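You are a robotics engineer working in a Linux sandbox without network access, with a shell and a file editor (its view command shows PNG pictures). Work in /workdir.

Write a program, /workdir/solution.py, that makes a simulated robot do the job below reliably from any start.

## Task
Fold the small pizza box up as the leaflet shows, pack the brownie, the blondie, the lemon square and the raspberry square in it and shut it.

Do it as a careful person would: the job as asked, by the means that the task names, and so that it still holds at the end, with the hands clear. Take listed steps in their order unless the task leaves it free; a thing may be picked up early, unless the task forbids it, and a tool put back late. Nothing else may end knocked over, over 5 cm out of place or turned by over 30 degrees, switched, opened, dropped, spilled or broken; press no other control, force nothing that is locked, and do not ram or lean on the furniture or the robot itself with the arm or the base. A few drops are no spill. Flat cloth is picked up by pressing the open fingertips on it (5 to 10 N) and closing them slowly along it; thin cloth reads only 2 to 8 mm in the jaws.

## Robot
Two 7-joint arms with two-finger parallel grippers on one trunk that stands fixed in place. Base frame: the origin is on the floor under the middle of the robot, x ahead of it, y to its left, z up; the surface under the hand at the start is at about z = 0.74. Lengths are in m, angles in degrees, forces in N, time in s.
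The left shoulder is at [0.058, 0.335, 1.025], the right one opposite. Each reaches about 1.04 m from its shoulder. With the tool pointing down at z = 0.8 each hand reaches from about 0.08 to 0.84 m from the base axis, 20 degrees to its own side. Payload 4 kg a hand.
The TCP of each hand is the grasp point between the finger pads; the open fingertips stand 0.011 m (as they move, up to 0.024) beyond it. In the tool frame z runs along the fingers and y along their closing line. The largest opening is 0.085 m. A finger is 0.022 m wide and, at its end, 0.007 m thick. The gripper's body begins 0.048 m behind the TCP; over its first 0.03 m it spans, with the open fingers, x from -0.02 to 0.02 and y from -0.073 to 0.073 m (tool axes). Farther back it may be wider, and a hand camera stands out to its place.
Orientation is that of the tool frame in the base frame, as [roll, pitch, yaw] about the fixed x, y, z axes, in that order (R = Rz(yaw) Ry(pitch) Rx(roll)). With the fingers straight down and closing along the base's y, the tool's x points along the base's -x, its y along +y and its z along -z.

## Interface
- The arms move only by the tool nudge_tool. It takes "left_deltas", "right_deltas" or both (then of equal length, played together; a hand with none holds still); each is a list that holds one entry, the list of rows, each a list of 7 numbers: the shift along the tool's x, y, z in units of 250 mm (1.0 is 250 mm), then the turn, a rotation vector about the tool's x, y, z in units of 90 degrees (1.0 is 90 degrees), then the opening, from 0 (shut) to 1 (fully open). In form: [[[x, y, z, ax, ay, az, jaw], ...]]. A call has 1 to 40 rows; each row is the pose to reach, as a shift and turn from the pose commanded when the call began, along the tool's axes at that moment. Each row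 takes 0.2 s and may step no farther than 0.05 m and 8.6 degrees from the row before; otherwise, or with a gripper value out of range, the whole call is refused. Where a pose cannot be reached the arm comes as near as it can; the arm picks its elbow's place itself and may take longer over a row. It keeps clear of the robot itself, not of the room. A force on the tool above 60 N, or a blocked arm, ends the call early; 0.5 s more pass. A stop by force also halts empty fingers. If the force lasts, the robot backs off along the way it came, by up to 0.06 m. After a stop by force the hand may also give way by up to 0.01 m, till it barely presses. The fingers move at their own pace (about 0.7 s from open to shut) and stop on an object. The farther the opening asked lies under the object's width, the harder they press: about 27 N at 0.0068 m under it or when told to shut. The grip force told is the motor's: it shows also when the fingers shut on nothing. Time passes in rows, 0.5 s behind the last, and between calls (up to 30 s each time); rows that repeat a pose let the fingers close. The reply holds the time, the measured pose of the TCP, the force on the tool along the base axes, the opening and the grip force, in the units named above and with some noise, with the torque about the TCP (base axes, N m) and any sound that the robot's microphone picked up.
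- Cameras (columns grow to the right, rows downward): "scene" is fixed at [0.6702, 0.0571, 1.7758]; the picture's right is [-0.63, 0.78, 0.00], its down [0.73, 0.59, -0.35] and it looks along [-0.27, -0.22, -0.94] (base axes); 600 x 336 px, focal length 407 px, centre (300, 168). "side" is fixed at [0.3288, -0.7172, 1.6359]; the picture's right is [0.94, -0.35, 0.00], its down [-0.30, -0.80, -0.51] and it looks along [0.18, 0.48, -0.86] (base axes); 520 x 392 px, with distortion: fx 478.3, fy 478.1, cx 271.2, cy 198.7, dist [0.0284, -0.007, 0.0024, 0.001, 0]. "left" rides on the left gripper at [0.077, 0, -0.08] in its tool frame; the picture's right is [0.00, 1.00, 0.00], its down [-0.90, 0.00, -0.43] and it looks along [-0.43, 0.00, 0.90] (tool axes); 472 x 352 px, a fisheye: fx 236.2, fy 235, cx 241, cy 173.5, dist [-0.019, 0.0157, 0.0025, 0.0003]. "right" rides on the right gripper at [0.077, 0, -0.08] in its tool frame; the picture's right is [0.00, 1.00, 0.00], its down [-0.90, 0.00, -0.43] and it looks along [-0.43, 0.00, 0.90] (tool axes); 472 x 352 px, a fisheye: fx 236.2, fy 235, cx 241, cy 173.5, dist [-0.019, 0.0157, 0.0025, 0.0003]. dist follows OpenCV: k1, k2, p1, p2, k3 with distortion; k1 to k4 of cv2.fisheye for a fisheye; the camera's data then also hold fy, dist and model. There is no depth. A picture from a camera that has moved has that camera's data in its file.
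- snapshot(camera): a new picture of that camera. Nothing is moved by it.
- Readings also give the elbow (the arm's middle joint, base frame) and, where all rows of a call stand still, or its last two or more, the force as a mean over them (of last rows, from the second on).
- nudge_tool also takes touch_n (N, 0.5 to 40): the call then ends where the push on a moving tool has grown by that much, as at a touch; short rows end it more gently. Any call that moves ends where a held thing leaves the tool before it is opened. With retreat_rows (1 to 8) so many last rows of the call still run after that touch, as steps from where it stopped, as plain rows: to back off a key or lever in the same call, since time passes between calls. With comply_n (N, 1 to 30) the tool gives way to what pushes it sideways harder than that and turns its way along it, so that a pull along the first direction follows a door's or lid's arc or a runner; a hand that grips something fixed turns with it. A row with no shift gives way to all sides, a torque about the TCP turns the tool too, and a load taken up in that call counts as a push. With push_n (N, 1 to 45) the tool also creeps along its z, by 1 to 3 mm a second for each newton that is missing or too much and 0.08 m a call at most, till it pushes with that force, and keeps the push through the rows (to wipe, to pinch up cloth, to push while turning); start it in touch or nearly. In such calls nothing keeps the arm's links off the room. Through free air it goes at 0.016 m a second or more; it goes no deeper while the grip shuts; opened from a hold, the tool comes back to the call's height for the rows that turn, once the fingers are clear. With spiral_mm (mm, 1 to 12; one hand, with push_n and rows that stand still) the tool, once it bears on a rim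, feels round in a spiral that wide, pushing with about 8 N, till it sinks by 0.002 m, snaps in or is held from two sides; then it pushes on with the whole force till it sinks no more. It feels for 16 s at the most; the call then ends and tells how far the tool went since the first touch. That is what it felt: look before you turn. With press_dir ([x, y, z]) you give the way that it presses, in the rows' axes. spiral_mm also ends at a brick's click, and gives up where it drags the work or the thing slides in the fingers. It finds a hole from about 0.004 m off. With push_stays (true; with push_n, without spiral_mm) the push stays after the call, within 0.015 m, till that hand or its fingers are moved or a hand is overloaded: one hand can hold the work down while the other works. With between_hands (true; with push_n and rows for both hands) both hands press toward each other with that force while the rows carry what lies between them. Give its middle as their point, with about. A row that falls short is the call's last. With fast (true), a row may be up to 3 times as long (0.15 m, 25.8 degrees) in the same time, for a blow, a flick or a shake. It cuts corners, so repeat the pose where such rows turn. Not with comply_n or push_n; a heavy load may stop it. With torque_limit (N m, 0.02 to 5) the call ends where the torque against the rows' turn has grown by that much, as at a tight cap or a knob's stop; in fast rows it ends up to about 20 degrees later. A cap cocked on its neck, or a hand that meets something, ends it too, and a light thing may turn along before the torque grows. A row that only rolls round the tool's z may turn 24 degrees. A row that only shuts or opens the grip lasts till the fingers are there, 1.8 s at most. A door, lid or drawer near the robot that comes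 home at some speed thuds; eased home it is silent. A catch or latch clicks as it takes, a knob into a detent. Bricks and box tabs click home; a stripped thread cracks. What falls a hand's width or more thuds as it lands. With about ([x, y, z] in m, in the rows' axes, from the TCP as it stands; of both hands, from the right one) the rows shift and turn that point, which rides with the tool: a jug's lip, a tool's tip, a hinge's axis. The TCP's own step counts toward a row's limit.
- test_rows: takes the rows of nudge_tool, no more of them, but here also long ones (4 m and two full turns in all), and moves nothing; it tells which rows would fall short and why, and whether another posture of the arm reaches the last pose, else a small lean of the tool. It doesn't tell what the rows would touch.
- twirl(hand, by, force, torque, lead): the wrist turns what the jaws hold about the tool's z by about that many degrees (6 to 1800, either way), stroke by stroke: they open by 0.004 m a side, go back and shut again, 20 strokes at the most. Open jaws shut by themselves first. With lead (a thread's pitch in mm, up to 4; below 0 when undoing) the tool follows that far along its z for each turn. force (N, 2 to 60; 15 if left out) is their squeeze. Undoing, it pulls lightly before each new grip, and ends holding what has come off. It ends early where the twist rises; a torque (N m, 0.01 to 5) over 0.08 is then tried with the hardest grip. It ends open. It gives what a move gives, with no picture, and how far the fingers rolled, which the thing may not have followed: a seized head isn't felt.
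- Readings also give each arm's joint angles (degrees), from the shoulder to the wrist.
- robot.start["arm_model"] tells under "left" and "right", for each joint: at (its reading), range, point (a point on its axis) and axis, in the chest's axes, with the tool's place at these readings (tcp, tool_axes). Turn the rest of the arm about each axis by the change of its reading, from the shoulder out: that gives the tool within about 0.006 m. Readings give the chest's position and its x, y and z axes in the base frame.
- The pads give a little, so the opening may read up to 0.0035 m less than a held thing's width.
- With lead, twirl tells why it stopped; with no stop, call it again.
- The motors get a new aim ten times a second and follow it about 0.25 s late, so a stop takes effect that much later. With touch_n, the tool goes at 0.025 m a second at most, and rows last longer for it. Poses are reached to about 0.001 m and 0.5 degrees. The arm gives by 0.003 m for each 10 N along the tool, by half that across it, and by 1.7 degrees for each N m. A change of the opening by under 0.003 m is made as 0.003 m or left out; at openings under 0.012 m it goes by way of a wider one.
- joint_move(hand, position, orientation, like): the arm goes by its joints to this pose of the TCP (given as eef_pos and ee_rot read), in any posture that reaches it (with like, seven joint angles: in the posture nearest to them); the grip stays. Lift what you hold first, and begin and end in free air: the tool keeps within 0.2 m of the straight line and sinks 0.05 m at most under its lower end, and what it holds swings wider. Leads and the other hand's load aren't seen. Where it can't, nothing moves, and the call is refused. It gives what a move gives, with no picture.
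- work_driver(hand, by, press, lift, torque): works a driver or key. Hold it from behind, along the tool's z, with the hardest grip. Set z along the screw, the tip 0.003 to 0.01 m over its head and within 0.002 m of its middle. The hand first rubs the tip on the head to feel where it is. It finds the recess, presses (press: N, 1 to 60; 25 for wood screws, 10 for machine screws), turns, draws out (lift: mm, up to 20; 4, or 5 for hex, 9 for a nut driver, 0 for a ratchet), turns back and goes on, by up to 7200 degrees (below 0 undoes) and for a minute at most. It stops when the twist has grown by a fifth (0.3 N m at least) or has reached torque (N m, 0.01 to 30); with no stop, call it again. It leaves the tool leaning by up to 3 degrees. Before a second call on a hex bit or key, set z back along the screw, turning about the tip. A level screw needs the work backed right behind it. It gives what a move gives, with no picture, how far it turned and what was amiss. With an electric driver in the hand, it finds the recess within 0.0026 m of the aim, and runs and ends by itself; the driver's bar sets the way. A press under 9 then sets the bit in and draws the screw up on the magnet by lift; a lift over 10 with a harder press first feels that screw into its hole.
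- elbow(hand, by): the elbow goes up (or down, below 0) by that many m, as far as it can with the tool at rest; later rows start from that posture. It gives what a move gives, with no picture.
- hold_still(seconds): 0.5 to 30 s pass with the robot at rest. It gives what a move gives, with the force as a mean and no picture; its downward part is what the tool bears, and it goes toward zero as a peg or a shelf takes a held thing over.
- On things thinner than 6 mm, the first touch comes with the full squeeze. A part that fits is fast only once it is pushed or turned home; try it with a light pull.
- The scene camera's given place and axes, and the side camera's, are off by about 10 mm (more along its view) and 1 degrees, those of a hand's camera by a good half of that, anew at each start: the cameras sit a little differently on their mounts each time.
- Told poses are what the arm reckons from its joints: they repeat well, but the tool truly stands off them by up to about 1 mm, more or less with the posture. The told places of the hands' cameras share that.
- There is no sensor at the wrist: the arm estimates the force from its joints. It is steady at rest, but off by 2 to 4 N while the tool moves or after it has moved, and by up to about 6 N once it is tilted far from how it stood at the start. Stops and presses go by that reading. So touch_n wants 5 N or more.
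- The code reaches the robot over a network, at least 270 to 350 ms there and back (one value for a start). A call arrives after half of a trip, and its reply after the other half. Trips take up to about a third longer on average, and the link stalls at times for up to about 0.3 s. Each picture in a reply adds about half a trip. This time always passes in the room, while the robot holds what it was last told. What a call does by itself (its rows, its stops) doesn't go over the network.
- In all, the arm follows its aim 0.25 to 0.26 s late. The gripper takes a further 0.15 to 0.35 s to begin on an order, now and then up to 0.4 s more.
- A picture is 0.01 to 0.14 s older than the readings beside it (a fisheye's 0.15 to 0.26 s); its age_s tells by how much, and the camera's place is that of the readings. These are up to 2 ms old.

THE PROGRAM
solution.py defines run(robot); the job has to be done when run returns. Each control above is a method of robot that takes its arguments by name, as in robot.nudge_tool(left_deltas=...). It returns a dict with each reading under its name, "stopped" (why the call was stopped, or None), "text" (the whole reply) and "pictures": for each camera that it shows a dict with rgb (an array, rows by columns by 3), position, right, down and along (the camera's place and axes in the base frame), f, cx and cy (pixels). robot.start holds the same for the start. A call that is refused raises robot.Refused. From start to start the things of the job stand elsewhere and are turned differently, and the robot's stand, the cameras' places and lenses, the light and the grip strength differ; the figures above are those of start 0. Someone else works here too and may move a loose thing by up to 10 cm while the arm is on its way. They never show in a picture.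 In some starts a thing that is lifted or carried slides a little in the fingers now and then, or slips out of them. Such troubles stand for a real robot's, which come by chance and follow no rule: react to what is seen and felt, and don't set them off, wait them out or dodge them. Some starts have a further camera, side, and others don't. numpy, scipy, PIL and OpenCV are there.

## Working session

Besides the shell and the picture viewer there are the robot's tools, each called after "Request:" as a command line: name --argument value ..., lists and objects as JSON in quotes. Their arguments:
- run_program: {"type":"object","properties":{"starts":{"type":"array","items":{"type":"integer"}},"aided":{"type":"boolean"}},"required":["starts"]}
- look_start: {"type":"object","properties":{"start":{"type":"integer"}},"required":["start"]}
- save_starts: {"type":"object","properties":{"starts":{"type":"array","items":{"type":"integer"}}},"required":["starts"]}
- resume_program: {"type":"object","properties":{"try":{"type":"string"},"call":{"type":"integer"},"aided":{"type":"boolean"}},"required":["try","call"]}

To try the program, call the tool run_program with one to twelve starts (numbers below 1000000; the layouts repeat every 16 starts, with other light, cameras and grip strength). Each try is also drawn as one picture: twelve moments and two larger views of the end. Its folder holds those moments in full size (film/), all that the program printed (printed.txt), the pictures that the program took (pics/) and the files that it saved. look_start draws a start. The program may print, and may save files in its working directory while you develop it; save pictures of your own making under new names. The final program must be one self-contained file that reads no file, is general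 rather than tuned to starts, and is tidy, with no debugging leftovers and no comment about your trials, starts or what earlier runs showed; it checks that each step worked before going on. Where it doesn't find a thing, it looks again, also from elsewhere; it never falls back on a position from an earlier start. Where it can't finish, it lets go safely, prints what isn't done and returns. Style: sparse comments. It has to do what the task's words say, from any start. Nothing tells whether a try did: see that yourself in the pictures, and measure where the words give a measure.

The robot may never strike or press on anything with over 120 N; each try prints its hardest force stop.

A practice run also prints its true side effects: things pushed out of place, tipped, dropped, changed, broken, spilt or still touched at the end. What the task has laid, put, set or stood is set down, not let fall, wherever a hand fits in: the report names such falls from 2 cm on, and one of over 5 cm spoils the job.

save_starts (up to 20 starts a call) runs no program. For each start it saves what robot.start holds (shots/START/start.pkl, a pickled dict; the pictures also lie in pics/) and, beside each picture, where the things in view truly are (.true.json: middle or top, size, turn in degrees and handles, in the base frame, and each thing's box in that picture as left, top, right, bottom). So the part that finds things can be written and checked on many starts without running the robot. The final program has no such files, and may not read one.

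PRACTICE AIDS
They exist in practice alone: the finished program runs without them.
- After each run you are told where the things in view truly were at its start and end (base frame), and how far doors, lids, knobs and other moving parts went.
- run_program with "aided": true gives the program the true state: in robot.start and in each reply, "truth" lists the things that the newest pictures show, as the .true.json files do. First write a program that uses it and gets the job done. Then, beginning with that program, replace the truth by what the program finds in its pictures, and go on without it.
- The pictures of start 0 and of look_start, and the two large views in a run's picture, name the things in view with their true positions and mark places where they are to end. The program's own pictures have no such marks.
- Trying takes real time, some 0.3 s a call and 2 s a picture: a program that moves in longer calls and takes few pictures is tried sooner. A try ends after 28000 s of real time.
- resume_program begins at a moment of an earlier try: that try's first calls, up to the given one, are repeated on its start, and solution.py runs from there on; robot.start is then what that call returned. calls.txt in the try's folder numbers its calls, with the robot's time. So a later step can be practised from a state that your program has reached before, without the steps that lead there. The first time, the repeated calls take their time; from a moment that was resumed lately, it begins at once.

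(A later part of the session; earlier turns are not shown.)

```bash
cd /workdir && cat src/e_job.py
```

```text
# How the idle hand holds the card down: hand, spot, heading, lean away from the working hand.
HOLD_FOR_NEAR_SIDE = 'right', (0.04, 0), -30, (12, -24)
HOLD_FOR_FAR_SIDE = 'left', (-0.035, 0), -180, (-4, 24)
HOLD_FOR_FRONT = 'right', (0, -0.048), 0, (0, -25)
HOLD_FOR_LID = 'left', (0, -0.222), -90, (0, 38)
HOLD_FOR_BACK = 'right', (0, -0.168), -90, (0, -15)
FINGER = 0.007
SPOTS = [(0.035, -0.035), (-0.035, -0.035), (0.035, 0.031), (-0.035, 0.031)]


def arc(angle):
    return np.array([cosd(angle), sind(angle)])


def inner_wall_point(wall, curl, distance):
    """(y, z) on the inner wall's outer face; `curl` is the angle of both upper creases together."""
    return ((WALL, CARD / 2) + RISE * arc(wall) + RIM * arc(wall + curl / 2) + distance * arc(wall + curl)
            + CARD / 2 * arc(wall + curl - 90))


class Job(Bench):
    def work(self, hand, path, pushes, **options):
        """Moves the working hand while the holding hand braces against its pushes."""
        self.hands.move(**{hand: path, self.holder: [self.bracing(push) for push in pushes]}, **options)

    def fold(self, name, hand, crease, out, length, heading, lean, over, attempt):
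        """Raises a panel by friction on its edge, then bends it on to `over` and waits for the crease to set."""
        hands, out = self.hands, np.r_[out, 0.0]

        def at(r, z):
            return self.resting(np.r_[crease, z] + out * (r + FINGER), heading, lean)

        def rising(angle):
            share = np.interp(angle, (32, 80), (1, 0))
            force = (16 + 4 * attempt) * share * (out * cosd(angle) + Z * sind(angle)) if flat else 0 * Z
            return self.pressed(hand, at(*arc(angle) * (length - 0.012 * (1 - share * flat))), force), -force

        def bending(angle):
            radius = length - 0.012 + 0.014 * (name in WINGS.values()) * np.interp(angle, (125, 165), (0, 1))
            r, z = arc(angle) * (radius, min(radius, length)) + CARD / 2 * (arc(angle - 90) + (0, 1))
            return self.pose(np.r_[crease, z] + out * (r + FINGER), heading, lean)

        start = self.state.get(name, 0)
        flat = start < 30
        r, z = arc(0 if flat else start) * length + (0.006, 0 if flat else -0.012)
        hands.travel(**{hand: at(r, max(z, 0) + 0.025)})
        self.look()
        if flat:
            push = out * (16 + 4 * attempt)
            lift = [(self.pressed(hand, at(r, 0), Z * 7), 0 * Z), (self.pressed(hand, at(length, 0), push + Z * 7), -push)]
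            hands.go(hand, at(r, 0.005))
            self.work(hand, *zip(*lift, *map(rising, range(8, 33, 8))), step=0.004)
            if hands.load(hand) @ rot(Z, self.state['yaw']) @ out < 4:
                raise Setback(f'the finger slipped off the {name}')
        else:
            hands.go(hand, at(r, z), step=0.01)
        self.work(hand, *zip(*map(rising, np.linspace(min(max(start, 40), 90), 90, 6))), step=0.006)
        self.state[name] = 85
        self.look()
        hands.go(hand, [bending(angle) for angle in np.linspace(95, over, 10)], step=0.008)
        hands.wait(9)
        hands.go(hand, [bending(angle) for angle in np.linspace(over, 70, 7)] + [at(length * 0.45, 0.07)], step=0.015)

    def side(self, s, attempt):
        hand, heading = ('left', 90) if s < 0 else ('right', -90)
        self.hold(*(HOLD_FOR_NEAR_SIDE if s < 0 else HOLD_FOR_FAR_SIDE))
        self.fold(SIDES[s], hand, (s * SIDE, 0), (s, 0), SIDE_LENGTH, heading, (0, 0), 174, attempt)
        self.state.update({SIDES[s]: 90, EARS[s, 1]: -45, EARS[s, -1]: -45})
        self.hands.travel(**{hand: self.pose((s * 0.02, -s * 0.05, 0.1), heading)}, height=0.07)
        if self.measure(SIDES[s], [self.view(hand)], range(0, 116, 3)) < 80:
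            raise Setback(f'the {SIDES[s]} is not up')

    def ear(self, s, t, attempt):
        hands = self.hands
        hand, heading = ('left', 90) if t > 0 else ('right', -90)
        lean = (10, 0) if (s, t) == (-1, -1) else (0, 0)
        self.hold(*(HOLD_FOR_FRONT if t > 0 else HOLD_FOR_FAR_SIDE))

        def at(angle, z=0.022):
            crease = np.array([s * (SIDE + 0.035 / np.tan(np.radians(self.state[SIDES[s]]))), t * EAR, z])
            along, behind = np.array([[-sind(angle), cosd(angle), 0], [cosd(angle), sind(angle), 0]]) * (s, t, 0)
            return self.pose(crease + 0.036 * along + behind * (CARD / 2 + np.abs(behind) @ (0.01, 0.011, 0)), heading, lean)

        hands.travel(**{hand: at(-75, 0.07)}, height=0.08)
        self.look()
        hands.go(hand, [at(angle) for angle in np.linspace(-75, 152, 17)], step=0.012)
        hands.wait(9)
        hands.go(hand, [at(angle) for angle in np.linspace(152, 70, 6)] + [at(70, 0.08)], step=0.015, rest=1)
        self.state[EARS[s, t]] = 90
        if self.measure(EARS[s, t], [self.view(hand)], range(-60, 121, 5)) < 60:
            raise Setback(f'the {EARS[s, t]} is not in')

    def square_sides(self):
        """Nudges the sides upright, as the ears stand too high for the front wall while they lean out."""
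        for s in SIDES:
            def at(gap, z=0.036):
                return self.pose((s * (SIDE + CARD / 2 + FINGER + gap), 0.05, z), 90)

            self.hands.travel(left=at(0.018, 0.07), height=0.07)
            self.hands.move(left=[at(0.018), at(-0.006), at(0.01)], step=0.005)
            self.state[SIDES[s]] = 91

    def curl_front(self, attempt):
        """Lifts the front's edge, stands the front wall up and curls the inner wall over the ears."""
        hands, edge = self.hands, WALL + RISE + RIM + INNER_LENGTH

        def at(y, z):
            return self.pose((0, y + FINGER, z), -180)

        hands.travel(left=at(edge + 0.006, 0.025))
        self.look()
        push = Y * (15 + 4 * attempt)
        path = [self.pressed('left', at(edge + 0.006, 0), Z * 7), self.pressed('left', at(edge, 0), push + Z * 7)]
        for angle in range(8, 57, 8):
            force = np.linalg.norm(push) * np.r_[0, arc(angle)] * np.interp(angle, (24, 56), (1, 0.6))
            path.append(self.pressed('left', at(*(0.146, 0) + arc(angle) * (edge - 0.146)), force))
        hands.move(left=at(edge + 0.006, 0.005))
        self.work('left', path, [0 * Y] + [-push] * 5 + [-push / 2], step=0.004, rest=15)
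        if hands.load('left')[1] < 3:
            raise Setback('the finger slipped off the front edge')
        self.work('left', [at(edge - 0.005, 0.03), at(edge + 0.006, 0.015), at(edge + 0.005, 0.002)], [0 * Y], step=0.012)
        stages = [(0, 16, 1), (6, 28, 4), (15, 42, 4), (35, 52, 4), (60, 55, 3), (90, 55, 2), (93, 80, 0), (93, 100, 0),
                  (93, 115, 0), (93, 130, 0)]
        self.work('left', [at(*inner_wall_point(wall, curl, 0.036) - (deeper / 1000, 0)) for wall, curl, deeper in stages],
                  [-push, -push / 2, 0 * Y], step=0.005)
        hands.wait(8)
        back = [at(*inner_wall_point(wall, curl, 0.036)) for wall, curl in [(90, 100), (80, 75), (55, 60)]]
        hands.move(left=back + [at(0.15, 0.1)], step=0.012)
        self.state.update({'front wall': 47, 'wall top': 17, 'inner wall': 61})

    def lock_front(self):
        """Pinches the inner wall against the front wall and presses on their top till the tabs click home."""
        hands = self.hands

        def jaws(outer, inner):
            gap = np.subtract(inner, outer)
            turn = pointing(-180, (0, np.degrees(np.arctan2(gap[1], -gap[0])))) @ rot(Y, -24)
            return tip_at(self.point((-0.015, *np.add(outer, inner) / 2)), rot(Z, self.state['yaw']) @ turn, np.hypot(*gap))

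        def wide(wall):
            outer = (WALL, CARD / 2) + 0.04 * arc(wall) + CARD / 2 * arc(wall - 90)
            return jaws(outer, outer + 0.084 * arc(130))

        def pinch(opening):
            return jaws((EAR + 0.005, 0.014), (EAR - 0.005, 0.014))._replace(opening=opening)

        hands.travel(left=shifted(wide(35), (0, 0.03, 0.06)))
        self.look()
        hands.move(left=[shifted(wide(35), (0, 0.025, 0.015)), wide(35)])
        hands.move(left=[wide(wall) for wall in (45, 60, 75, 93)], step=0.008)
        clicks = hands.clicks
        for curl, z in [(60, 0.04), (100, 0.037), (120, 0.03), (140, 0.022), (155, 0.017), (168, 0.015), (180, 0.014)]:
            hands.move(left=jaws((WALL - 0.0005, z), inner_wall_point(92, curl, 0.037)), step=0.004, turn=3, rest=2)
        for opening in (0, 0.012):
            hands.move(left=pinch(opening), rest=4)
        self.holder = None
        top = self.pose((0.06, 0.087, 0.056), -90)
        hands.travel(right=shifted(top, Z * 0.02), height=0.08)
        for force in (34, 40, 46):
            hands.move(right=[top, self.pressed('right', top, Z * force)], step=0.004, rest=1)
            for opening in (0, 0.01):
                hands.move(left=pinch(opening), rest=4)
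            if hands.clicks > clicks:
                break
        hands.move(right=[top, shifted(top, Z * 0.04)], step=0.012)
        self.park('right')
        hands.move(left=pinch(0.03), rest=3)
        hands.travel(left=self.pose((0, 0.08, 0.14), -90))
        if hands.clicks == clicks:
            raise Setback('the tabs did not click')

    def front(self, attempt):
        self.hold(*HOLD_FOR_FRONT)
        self.square_sides()
        if self.state.get('front wall', 0) < 30:
            self.curl_front(attempt)
        self.lock_front()
        self.state.update(dict.fromkeys(['front wall', 'wall top', 'inner wall', EARS[1, 1], EARS[-1, 1]], 90))
        if abs(self.measure('front wall', [self.view('left')], range(30, 101, 3)) - 90) > 8:
            raise Setback('the front wall is not locked')

    def around_holder(self):
        self.hands.travel(right=self.pose((0, -0.37, 0.12), -90, (0, -18)))

    def wing(self, s, attempt):
        self.hold(*HOLD_FOR_LID)
        self.fold(WINGS[s], 'right', (s * WING, -0.226), (s, 0), WING_LENGTH, -90, (0, -18), 168, attempt)
        self.around_holder()
        self.state[WINGS[s]] = 101
        if self.measure(WINGS[s], [self.view(hand) for hand in HANDS], range(0, 131, 3)) < 94:
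            raise Setback(f'the {WINGS[s]} is not up')

    def flap(self, attempt):
        """The flap is left springy, so that it catches behind the front wall."""
        self.hold(*HOLD_FOR_LID)
        self.fold('flap', 'right', (0, -FLAP), (0, -1), FLAP_LENGTH, 0, (0, 0), 112, attempt)
        self.hands.travel(right=self.pose((0, -0.37, 0.12), -90))
        self.state['flap'] = 65
        if self.measure('flap', [self.view(hand) for hand in HANDS], range(0, 121, 3)) < 50:
            raise Setback('the flap is not up')

    def back_wall(self, attempt):
        """Bends the back wall's crease by tipping the tray up while the lid is held, and lays the tray down again."""
        hands, lean = self.hands, 35
        self.hold(*HOLD_FOR_BACK)

        def at(angle, preload):
            normal, tangent, width = arc(angle), arc(angle + 90), arc(180 - lean)
            along = 0.031 - 0.011 * (width @ tangent) if width @ normal < 0 else 0.009 + 0.011 * (width @ tangent)
            y, z = (-WALL, CARD / 2) + normal * (0.1845 - preload + 0.011 * abs(width @ normal)) + tangent * along
            return self.pose((0, y, z), -90, (0, lean))

        preload = 0.008 + 0.003 * attempt
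        hands.travel(left=at(0, -0.015), height=0.09)
        self.look()
        self.work('left', [at(0, preload)], [-12 * Y], step=0.005)
        self.work('left', [at(angle, preload - angle / 30000) for angle in range(5, 91, 5)],
                  [-12 * Y * cosd(angle) for angle in range(5, 91, 5)], step=0.02)
        hands.wait(9)
        lowering = [at(angle, 0.005) for angle in range(80, -1, -10)] + [at(0, 0), at(0, -0.01)]
        rising = [self.pose((0, *(-WALL, 0.005) + 0.0765 * arc(180 - angle)), -90, (0, 0.4 * angle - 15))
                  for angle in range(0, 71, 14)]
        hands.move(left=lowering, right=[hands.aim['right']] * 6 + rising, step=0.048)
        self.holder = None
        hands.travel(left=self.pose((0, 0.05, 0.14), -90), right=self.pose((0, -0.3, 0.22), -90), height=0.2)
        self.state.update({'back wall': 20, 'lid': -3})
        if self.measure('back wall', [self.view(hand) for hand in HANDS], range(0, 61, 2)) < 6:
            raise Setback('the back wall was not bent')

    def in_box(self, place):
        x, y, _ = (place - self.point((0, 0, 0))) @ rot(Z, self.state['yaw'])
        return abs(x) < SIDE and abs(y) < WALL

    def loose_cakes(self):
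        """Looks over the table, from further places if need be, for cakes that are not in the box."""
        for x, y in ((0.48, 0.24), (0.48, 0.05), (0.4, 0.4), (0.45, -0.15)):
            self.hands.travel(left=above(x, y, 0.28, -90), height=0.2)
            cakes = [cake for cake in find_cakes(self.view('left'), (x + 0.03, y), 0.27, TABLE + BOARD + CAKE_HEIGHT)
                     if self.table[tuple(np.round(cells(cake.place)[::-1]).astype(int))] and not self.in_box(cake.place)]
            if cakes:
                return cakes
        raise Setback('no cake was found')

    def pick(self):
        hands, cakes = self.hands, self.loose_cakes()

        def room(cake, heading):
            """Least gap between a finger and another cake."""
            gaps = [np.linalg.norm(other.place - cake.place - rot(Z, heading) @ Y * side)
                    for other in cakes if other is not cake for side in (-0.04, 0.04)]
            return min(gaps + [0.05])

        cake, heading = max(((cake, cake.yaw + quarter) for cake in cakes for quarter in (-90, 0)),
                            key=lambda choice: room(*choice) - abs(choice[1] + 90) * 1e-5)
        for _ in range(4):
            hover = tip_at(cake.place + Z * 0.025, pointing(heading), 0.066)
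            hands.travel(left=hover, height=0.07)
            near = find_cakes(self.view('left'), cake.place[:2], 0.14, cake.place[2])
            if not near:
                raise Setback('the cake is gone')
            before, cake = cake, min(near, key=lambda other: np.linalg.norm(other.place - cake.place))
            heading += wrap(cake.yaw - heading, 90)
            if np.linalg.norm(cake.place - before.place) < 0.008:
                break
        grip = tip_at(cake.place + Z * (0.007 - CAKE_HEIGHT), pointing(heading), 0.066)
        if not hands.move(left=[shifted(grip, Z * 0.03), grip], step=0.01, touch_n=6):
            raise Setback('a finger met something beside the cake')
        for opening in (0.054, 0.0505):
            hands.move(left=grip._replace(opening=opening), rest=3)
        if hands.reply['left_gripper_force'] < 0.4:
            raise Setback('the cake was not gripped')

    def pack(self, spot, attempt):
        hands = self.hands
        self.park('right')
        self.pick()
        opening = hands.aim['left'].opening
        hands.travel(left=self.pose((*spot, 0.08), -90, opening=opening), height=0.08)
        self.look('left')
        down = self.pose((*spot, CARD + 0.007), -90, opening=opening)
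        hands.move(left=[shifted(down, Z * 0.06), shifted(down, Z * 0.01)], step=0.02)
        hands.move(left=down, step=0.004)
        hands.move(left=down._replace(opening=opening + 0.007), rest=3)
        hands.travel(left=self.pose((0, 0.05, 0.13), -90, opening=opening + 0.007))
        packed = find_cakes(self.view('left'), self.point((0, 0, 0))[:2], 0.11, TABLE + CARD + CAKE_HEIGHT)
        if not any(np.linalg.norm((cake.place - self.point((*spot, 0)))[:2]) < 0.02 for cake in packed):
            raise Setback('the cake is not in the box')

    def shut(self, attempt):
        """The right hand swings back wall and lid over, then spans them while the left tucks the flap in."""
        hands = self.hands

        def on_lid(wall, slope, distance):
            return (-WALL, CARD / 2) + RISE * arc(180 - wall) + distance * arc(180 - slope) + CARD / 2 * arc(270 - slope)

        def at(y, z, lean=-30, opening=0.0):
            return self.pose((0, y, z), 0, (0, lean), opening, (0, -opening / 2 - FINGER))

        def span(gape, slack=-0.001):
            y, z = on_lid(90, 180 - gape, 0.072)
            return at(y, z, -gape - 10, (y + WALL + CARD / 2 + slack) / cosd(gape + 10) - FINGER)

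        def tuck(y, z, lean=20):
            return self.pose((0, y, z), -90, (0, lean), offset=(0.011, 0))

        hands.travel(left=tuck(0.11, 0.07, 35), right=at(-0.36, 0.05), height=0.15)
        self.look()
        hands.move(left=tuck(0.096, 0.03, 35), right=at(-0.36, 0.025), step=0.02)
        hands.move(right=[at(-0.295, 0.025)] + [at(*on_lid(angle, angle, 0.16)) for angle in range(15, 91, 15)]
                   + [at(*on_lid(90, 110, 0.155))], step=0.025)
        hands.move(left=[tuck(0.11, 0.05, 30), tuck(0.14, 0.09)])
        stages = [(120, 0.13, 0.02), (130, 0.11, 0.05), (140, 0.09, 0.082), (150, 0.075, 0.082), (160, 0.072, 0.082)]
        hands.move(right=[at(*on_lid(90, slope, distance), -30, opening) for slope, distance, opening in stages], step=0.015)
        hands.move(right=span(17), step=0.005, rest=3)
        hands.move(left=[tuck(0.112, 0.088), tuck(0.097, 0.082), tuck(0.085, 0.074), tuck(0.066, 0.07)], step=0.005)
        for gape, y, z in [(14, 0.067, 0.064), (11, 0.07, 0.062), (8, 0.074, 0.062)]:
            hands.move(left=tuck(y, z), right=span(gape), step=0.004)
        hands.move(left=[tuck(0.11, 0.07), tuck(0.12, 0.1)], step=0.01)
        hands.move(right=[span(gape) for gape in (4, 0, -4)], step=0.004)
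        top = self.resting((0, 0.065, RISE + CARD), -90, (0, 20))
        hands.move(left=[shifted(top, Z * 0.04), top, self.pressed('left', top, Z * 10)], step=0.008)
        hands.wait(10)
        hands.move(right=[span(0, 0.008), span(12, 0.008)], step=0.004, rest=2)
        hands.move(left=[top, shifted(top, Z * 0.03)], step=0.004)
        self.state.update({'back wall': 90, 'lid': 90, 'flap': 90})
        hands.travel(left=self.pose((0, 0.2, 0.1), 90), right=self.pose((0, -0.15, 0.1), -90))
        hands.wait(10)
        if self.measure('lid', [self.view(hand) for hand in HANDS], range(0, 95, 2)) < 84:
            raise Setback('the lid is not shut')

    def steps(self):
        return ([('find the box', lambda attempt: self.survey()), ('slide it into place', lambda attempt: self.slide())]
                + [(SIDES[s], partial(self.side, s)) for s in (-1, 1)]
                + [(EARS[s, t], partial(self.ear, s, t)) for s, t in ((1, -1), (-1, -1), (-1, 1), (1, 1))]
                + [('front wall', self.front)]
                + [(WINGS[s], partial(self.wing, s)) for s in (1, -1)]
                + [('flap', self.flap), ('back wall', self.back_wall)]
                + [(f'cake {i + 1}', partial(self.pack, spot)) for i, spot in enumerate(SPOTS)]
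                + [('shut the lid', self.shut)])


def run(robot):
    job = Job(robot)
    steps = job.steps()
    for i, (name, step) in enumerate(steps):
        for attempt in range(3):
            try:
                if attempt and job.goal is not None:
                    job.regroup()
                step(attempt)
                break
            except (Setback, robot.Refused) as reason:
                print(f'{name}: {reason}')
        else:
            job.withdraw()
            print('Not done:', ', '.join(name for name, _ in steps[i:]))
            return
    job.withdraw()
    print('The box is folded, packed and shut.')
```

```bash
cd /workdir && cat dev/lib.py dev/vt.py hull.py last.sh sheet.py; cat dev/e30.py; ls runs | tail -8; ls runs/034_start2 runs/033_start0
```

```text
import pickle
import numpy as np
import cv2
from scipy.spatial.transform import Rotation as Ro
np.set_printoptions(suppress=True, precision=4, linewidth=200)
X, Y, Z = np.eye(3)
HANDS = ('left', 'right')

def rot(axis, deg):
    return Ro.from_rotvec(np.asarray(axis, float) * np.radians(deg)).as_matrix()

def reach(w):
    return 0.011 + np.sqrt(0.0575 ** 2 - (w / 2 - 0.0057) ** 2) - 0.044

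def down(yaw):
    """tool pointing down, camera side (tool x) at this heading"""
    return rot(Z, yaw) @ np.diag([1., -1., -1.])

LOG = []
def log(*a):
    LOG.append(' '.join(map(str, a)))

class Arm:
    def __init__(s, start, hand):
        m = start['arm_model'][hand]
        s.at, s.range, s.point, s.axis = (np.array(m[k], float) for k in ('at', 'range', 'point', 'axis'))
        s.axis /= np.linalg.norm(s.axis, axis=1)[:, None]
        s.chest = np.array(start['chest position'])
        s.tcp = np.array(m['tcp']); s.R = Ro.from_matrix(np.array(m['tool_axes']).T).as_matrix()
    def fk(s, q):
        R, t, pts, axes = np.eye(3), s.chest.copy(), [], []
        for T, c, a in zip(Ro.from_rotvec(s.axis * np.radians(q - s.at)[:, None]).as_matrix(), s.point, s.axis):
            pts.append(R @ c + t); axes.append(R @ a)
            t = t + R @ (c - T @ c); R = R @ T
        return R @ s.tcp + t, R @ s.R, np.array(pts), np.array(axes)
    def ik(s, p, R, q, rest=None):
        q = np.array(q, float)
        for i in range(60):
            p0, R0, pts, axes = s.fk(q)
            e = np.r_[p - p0, 0.3 * Ro.from_matrix(R @ R0.T).as_rotvec()]
            J = np.vstack([np.cross(axes, p0 - pts).T, 0.3 * axes.T])
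            Ji = J.T @ np.linalg.inv(J @ J.T + 1e-4 * np.eye(6))
            d = Ji @ e
            if rest is not None and i < 40: d += (np.eye(7) - Ji @ J) @ np.radians(rest(q)) * 0.3
            elif np.linalg.norm(e) < 1e-4: break
            q += np.degrees(d / max(1, abs(d).max() / 0.3))
        return q, np.linalg.norm(e)

class Bot:
    def __init__(s, robot):
        s.r = robot; s.last = robot.start; s.cmd = {}; s.n = 0; s.show = HANDS; s.pics = []; s.mute = ()
        for h in HANDS:
            s.cmd[h] = s.meas(h) + (s.last[h + '_grip_width'],)
    def meas(s, h):
        return np.array(s.last[h + '_eef_pos']), Ro.from_euler('xyz', s.last[h + '_ee_rot'], degrees=True).as_matrix()
    def sync(s, h):
        s.cmd[h] = s.meas(h) + (s.cmd[h][2],)
    def force(s, h):
        return np.array(s.last[h + '_wrist_force'])
    def call(s, name, **kw):
        s.n += 1
        r = getattr(s.r, name)(**kw)
        if 'left_eef_pos' in r: s.last = r
        return r
    def move(s, step=0.04, turn=8, rest=0, **kw):
        paths = {h: kw.pop(h) for h in HANDS if h in kw}
        paths = {h: [p] if isinstance(p, tuple) else p for h, p in paths.items()}
        rows = {h: [] for h in paths}; cur = {h: s.cmd[h] for h in paths}
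        for i in range(max(map(len, paths.values()))):
            nxt = {h: p[min(i, len(p) - 1)] for h, p in paths.items()}
            rv = {h: Ro.from_matrix(cur[h][1].T @ nxt[h][1]).as_rotvec() for h in paths}
            n = int(np.ceil(max(max(np.linalg.norm(nxt[h][0] - cur[h][0]) / step, np.degrees(np.linalg.norm(rv[h])) / turn, 1e-3) for h in paths)))
            for h in paths:
                for k in range(1, n + 1):
                    rows[h].append((cur[h][0] + (nxt[h][0] - cur[h][0]) * k / n, cur[h][1] @ Ro.from_rotvec(rv[h] * k / n).as_matrix(), nxt[h][2]))
            cur = nxt
        for h in rows: rows[h] += [rows[h][-1]] * rest
        total = len(next(iter(rows.values())))
        i = 0
        while i < total:
            j = i + 1
            while j < min(total, i + 40) and all(Ro.from_matrix(s.cmd[h][1].T @ rows[h][j][1]).magnitude() < 2.9 for h in rows): j += 1
            args = {}
            for h in rows:
                p0, R0, _ = s.cmd[h]
                args[h + '_deltas'] = [[[float(v) for v in np.r_[R0.T @ (p - p0) / 0.25, Ro.from_matrix(R0.T @ R).as_rotvec(degrees=True) / 90, np.clip(w / 0.085, 0, 1)]] for p, R, w in rows[h][i:j]]]
            r = s.call('nudge_tool', **args, **kw)
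            for h in rows:
                s.cmd[h] = rows[h][j - 1]
                short = [l for l in r['text'].split('\n') if 'short' in l or 'out of reach' in l]
                if short: log('   !!', s.n, short[0][:200])
                if r['stopped'] or 'push_n' in kw or short: s.sync(h)
            if r['stopped']: break
            i = j
        return r
    def shift(s, h, d, w=None, **kw):
        p, R, w0 = s.cmd[h]
        return s.move(**{h: (p + np.asarray(d, float), R, w0 if w is None else w)}, **kw)
    def snap(s, c, tag=''):
        r = s.call('snapshot', camera=c); p = dict(r['pictures'][c]); p['tag'] = tag; p['cam'] = c; p['truth'] = r.get('truth')
        s.pics.append(p); s.truth = r.get('truth'); return p
    def say(s, tag, extra=False):
        L = s.last
        log(f"[{s.n}] {tag} t={L['time']}", *[f"| {h[0]} {np.array(L[h+'_eef_pos'])} e{np.round((s.meas(h)[0]-s.cmd[h][0])*1000,1)} F{np.array(L[h+'_wrist_force'])} w{L[h+'_grip_width']} g{L[h+'_gripper_force']}" for h in s.show], 'STOP' if L['stopped'] else '')
        std = ('time', 'left_', 'right_', 'chest', 'left joints', 'right joints', 'truth')
        for l in L['text'].split('\n'):
            if not l.startswith(std) and 'as much as was asked' not in l: log('      >', l[:300])
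    def angles(s, t=None):
        t = t or s.last.get('truth')
        t = t['things'] if isinstance(t, dict) else t
        log('      ', {''.join(w[0] for w in d['name'][16:].split()) or 'box': d.get('now', (d.get('centre'), d.get('yaw'), d.get('tilt'))) for d in sorted(t, key=lambda d: d['name']) if not any(k in d['name'] for k in s.mute) and d['name'].startswith('small') and 'inside' not in d['name'] and d.get('now', 1) != 0})

def tip(p, R, w, off=(0, 0)):
    """pose with the point `off` (tool x, y) of the fingertips' end plane at p"""
    return (np.asarray(p, float) - R @ np.array([off[0], off[1], reach(w)]), R, w)

def run(robot):
    b = Bot(robot)
    try:
        main(b)
    finally:
        open('log.txt', 'w').write('\n'.join(LOG) + '\n')
        pickle.dump(b.pics, open('pics.pkl', 'wb'))

def tr(b, name=''):
    for d in b.last['truth']:
        if d['name'] == ('small pizza box ' + name).strip(): return d

def boxframe(b):
    d = tr(b); return np.r_[d['centre'][:2], 0.74], rot(Z, d['yaw'])


def aim(heading, lx=0., ly=0.):
    a = np.hypot(lx, ly)
    return (rot(np.array([-ly, lx, 0]) / a, a) if a else np.eye(3)) @ down(heading)

def frame(b):
    d = tr(b); return np.r_[d['centre'][:2], 0.74], rot(Z, d['yaw'] + 180)

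def joints(b):
    log('      q', *[np.round(b.last[h + '_joint angles']).astype(int) for h in HANDS])

def home(b):
    for h, s in zip(HANDS, (1, -1)):
        p = np.array([0.42, 0.25 * s, 1.0])
        q, e = Arm(b.r.start, h).ik(p, down(45 * s), [0, 20, -25, 90, 0, 70, 0], rest=lambda q: np.array([0, 0, -25 - q[2], 0, 0, 0, 0]))
        r = b.call('joint_move', hand=h, position=list(p), orientation=[180, 0, 45 * s], like=list(q)); b.sync(h)
        log(np.round(q)); joints(b)
import pickle,glob,json,time
exec(open('/workdir/src/a_model.py').read()); exec(open('/workdir/src/b_view.py').read())
np.set_printoptions(suppress=True, precision=4, linewidth=200)
TN={'left side':'far side','right side':'near side','left lid wing':'far wing','right lid wing':'near wing','lid flap':'flap','left front ear':'far front ear','left back ear':'far back ear','right front ear':'near front ear','right back ear':'near back ear'}
def tstate(truth):
    s={}
    for d in truth:
        n=d['name']
        if n=='small pizza box': s.update(x=d['centre'][0],y=d['centre'][1],yaw=wrap(d['yaw']+180))
        elif n.startswith('small pizza box') and 'now' in d: s[TN.get(n[16:],n[16:])]=d['now']
    return s
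def draw(v,state,sc=2,span=4,text=''):
    im=cv2.resize(v.rgb.astype(np.uint8),None,fx=sc,fy=sc,interpolation=cv2.INTER_CUBIC).copy()
    px=v.project(outlines(state)[0])
    for p in np.split(px,CUTS,axis=1): cv2.polylines(im,[np.round(((p[1]+.5)*sc-.5)*16).astype(np.int32)],True,(255,0,255),1,cv2.LINE_AA,4)
    for t in v.match(state,span)[3]: cv2.circle(im,tuple(np.round(((t+.5)*sc-.5)*16).astype(int)),24,(0,255,0),-1,cv2.LINE_AA,4)
    cv2.putText(im,text,(4,16),0,0.55,(255,255,0),2)
    return im
def sheet(ims,nc,name='a'):
    while len(ims)%nc: ims.append(ims[0]*0)
    cv2.imwrite(f'/workdir/pics/{name}.png',np.vstack([np.hstack(ims[i:i+nc]) for i in range(0,len(ims),nc)])[...,::-1])
POSE={'x':.02,'y':.02,'yaw':5}
import numpy as np
def hand_boxes(w):
    r=0.011+np.sqrt(0.0575**2-(w/2-0.0057)**2)-0.044
    bx=[]
    for s in (-1,1):
        y=lambda a,b:sorted((s*a,s*b))
        bx+=[((-.011,.011),y(w/2,w/2+.007),(r-.0375,r)),((-.0075,.0075),y(w/2+.007,w/2+.0135),(r-.0375,r-.006)),
             ((-.0135,.0135),y(w/2+.001,w/2+.02),(r-.056,r-.0375)),((-.02,.02),y(0.0,max(w/2+.03,0.05)),(-.085,r-.056))]
    bx+=[((-.0375,.0375),(-.045,.045),(-.145,-.065)),((-.047,.047),(-.047,.047),(-.36,-.145)),((.04,.088),(-.046,.046),(-.2,-.14)),((.064,.106),(-.016,.016),(-.118,-.074)),((-.062,-.03),(-.022,.022),(-.135,-.085))]
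    return bx
d=$(ls -d runs/* | sort | tail -1); cat $d/log.txt | sed "s/'box': ([^)]*),\? \?//; s/'//g; s/  */ /g" | cut -c1-${W:-250}; python3 sheet.py $(basename $d | cut -c1-3) "$@" 2>/dev/null
import sys,pickle,cv2,numpy as np,glob
d=sorted(glob.glob(f'runs/{sys.argv[1]}*'))[-1]
P=pickle.load(open(d+'/pics.pkl','rb'))
if len(sys.argv)>2: P=[P[i] for i in eval(sys.argv[2])]
nc=int(sys.argv[3]) if len(sys.argv)>3 else 4
sc=float(sys.argv[4]) if len(sys.argv)>4 else 0.85
W,H=int(472*sc),int(352*sc)
ims=[]
for p in P:
    im=cv2.resize(p['rgb'],(W,H),interpolation=cv2.INTER_CUBIC if sc>1 else cv2.INTER_AREA).copy(); cv2.putText(im,p['cam'][:2]+' '+p['tag'],(4,16),0,0.55,(255,255,0),2); ims.append(im)
while len(ims)%nc: ims.append(ims[0]*0)
cv2.imwrite('pics/a.png',np.vstack([np.hstack(ims[i:i+nc]) for i in range(0,len(ims),nc)])[...,::-1])
def run(robot):
    import pickle
    H=Hands(robot); P=[]; L=[]
    def snap(h,tag):
        r=H.call('snapshot',camera=h); p=dict(r['pictures'][h]); p.update(cam=h,tag=tag,truth=r.get('truth')); P.append(p); return r
    try:
        H.ready(); L.append(str((H.reply['time'],H.reply['left_joint angles'],H.reply['right_joint angles'])))
        hi=lambda x,y,z,hd: Pose(np.array([x,y,TABLE+z]),pointing(hd),.085)
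        r=snap('right','home'); snap('left','home')
        H.travel(right=hi(.42,-.2,.36,-90)); r=snap('right','hi-90')
        T={d['name']:d for d in r['truth']}; b=T['small pizza box']; c=np.r_[b['centre'][:2],TABLE]; B=rot(Z,b['yaw']+180)
        mid=c+B@[0,-.08,0]
        H.travel(right=hi(mid[0]-.07,mid[1],.18,0)); snap('right','lo0')
        H.travel(right=hi(.42,-.4,.36,90)); snap('right','hi90')
        H.travel(right=hi(.40,-.45,.3,-90),left=hi(.42,-.1,.36,90)); snap('left','hi90')
        H.travel(left=hi(mid[0]-.07,mid[1]+.05,.18,0)); snap('left','lo0')
        H.travel(left=hi(.45,.2,.3,-90)); r=snap('left','hi-90')
        cs=[d['centre'] for d in r['truth'] if d['name'] in ('brownie','blondie','lemon square','raspberry square')]
        m=np.mean(cs,0); H.travel(left=hi(m[0],m[1]+.06,.16,-90)); snap('left','board')
        H.travel(left=hi(cs[0][0],cs[0][1],.09,-90)); snap('left','cake')
        L.append(str(H.reply['time']))
    finally:
        open('log.txt','w').write('\n'.join(L)+'\n'); pickle.dump(P,open('pics.pkl','wb'))
030_start0
031_start0
032_start0
033_start0
034_start10
034_start13
034_start2
034_start8
runs/033_start0:
calls.txt
film
film.png
log.txt
pics
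pics.pkl
printed.txt
solution.py

runs/034_start2:
calls.txt
film
film.png
log.txt
pics
pics.pkl
printed.txt
solution.py
```

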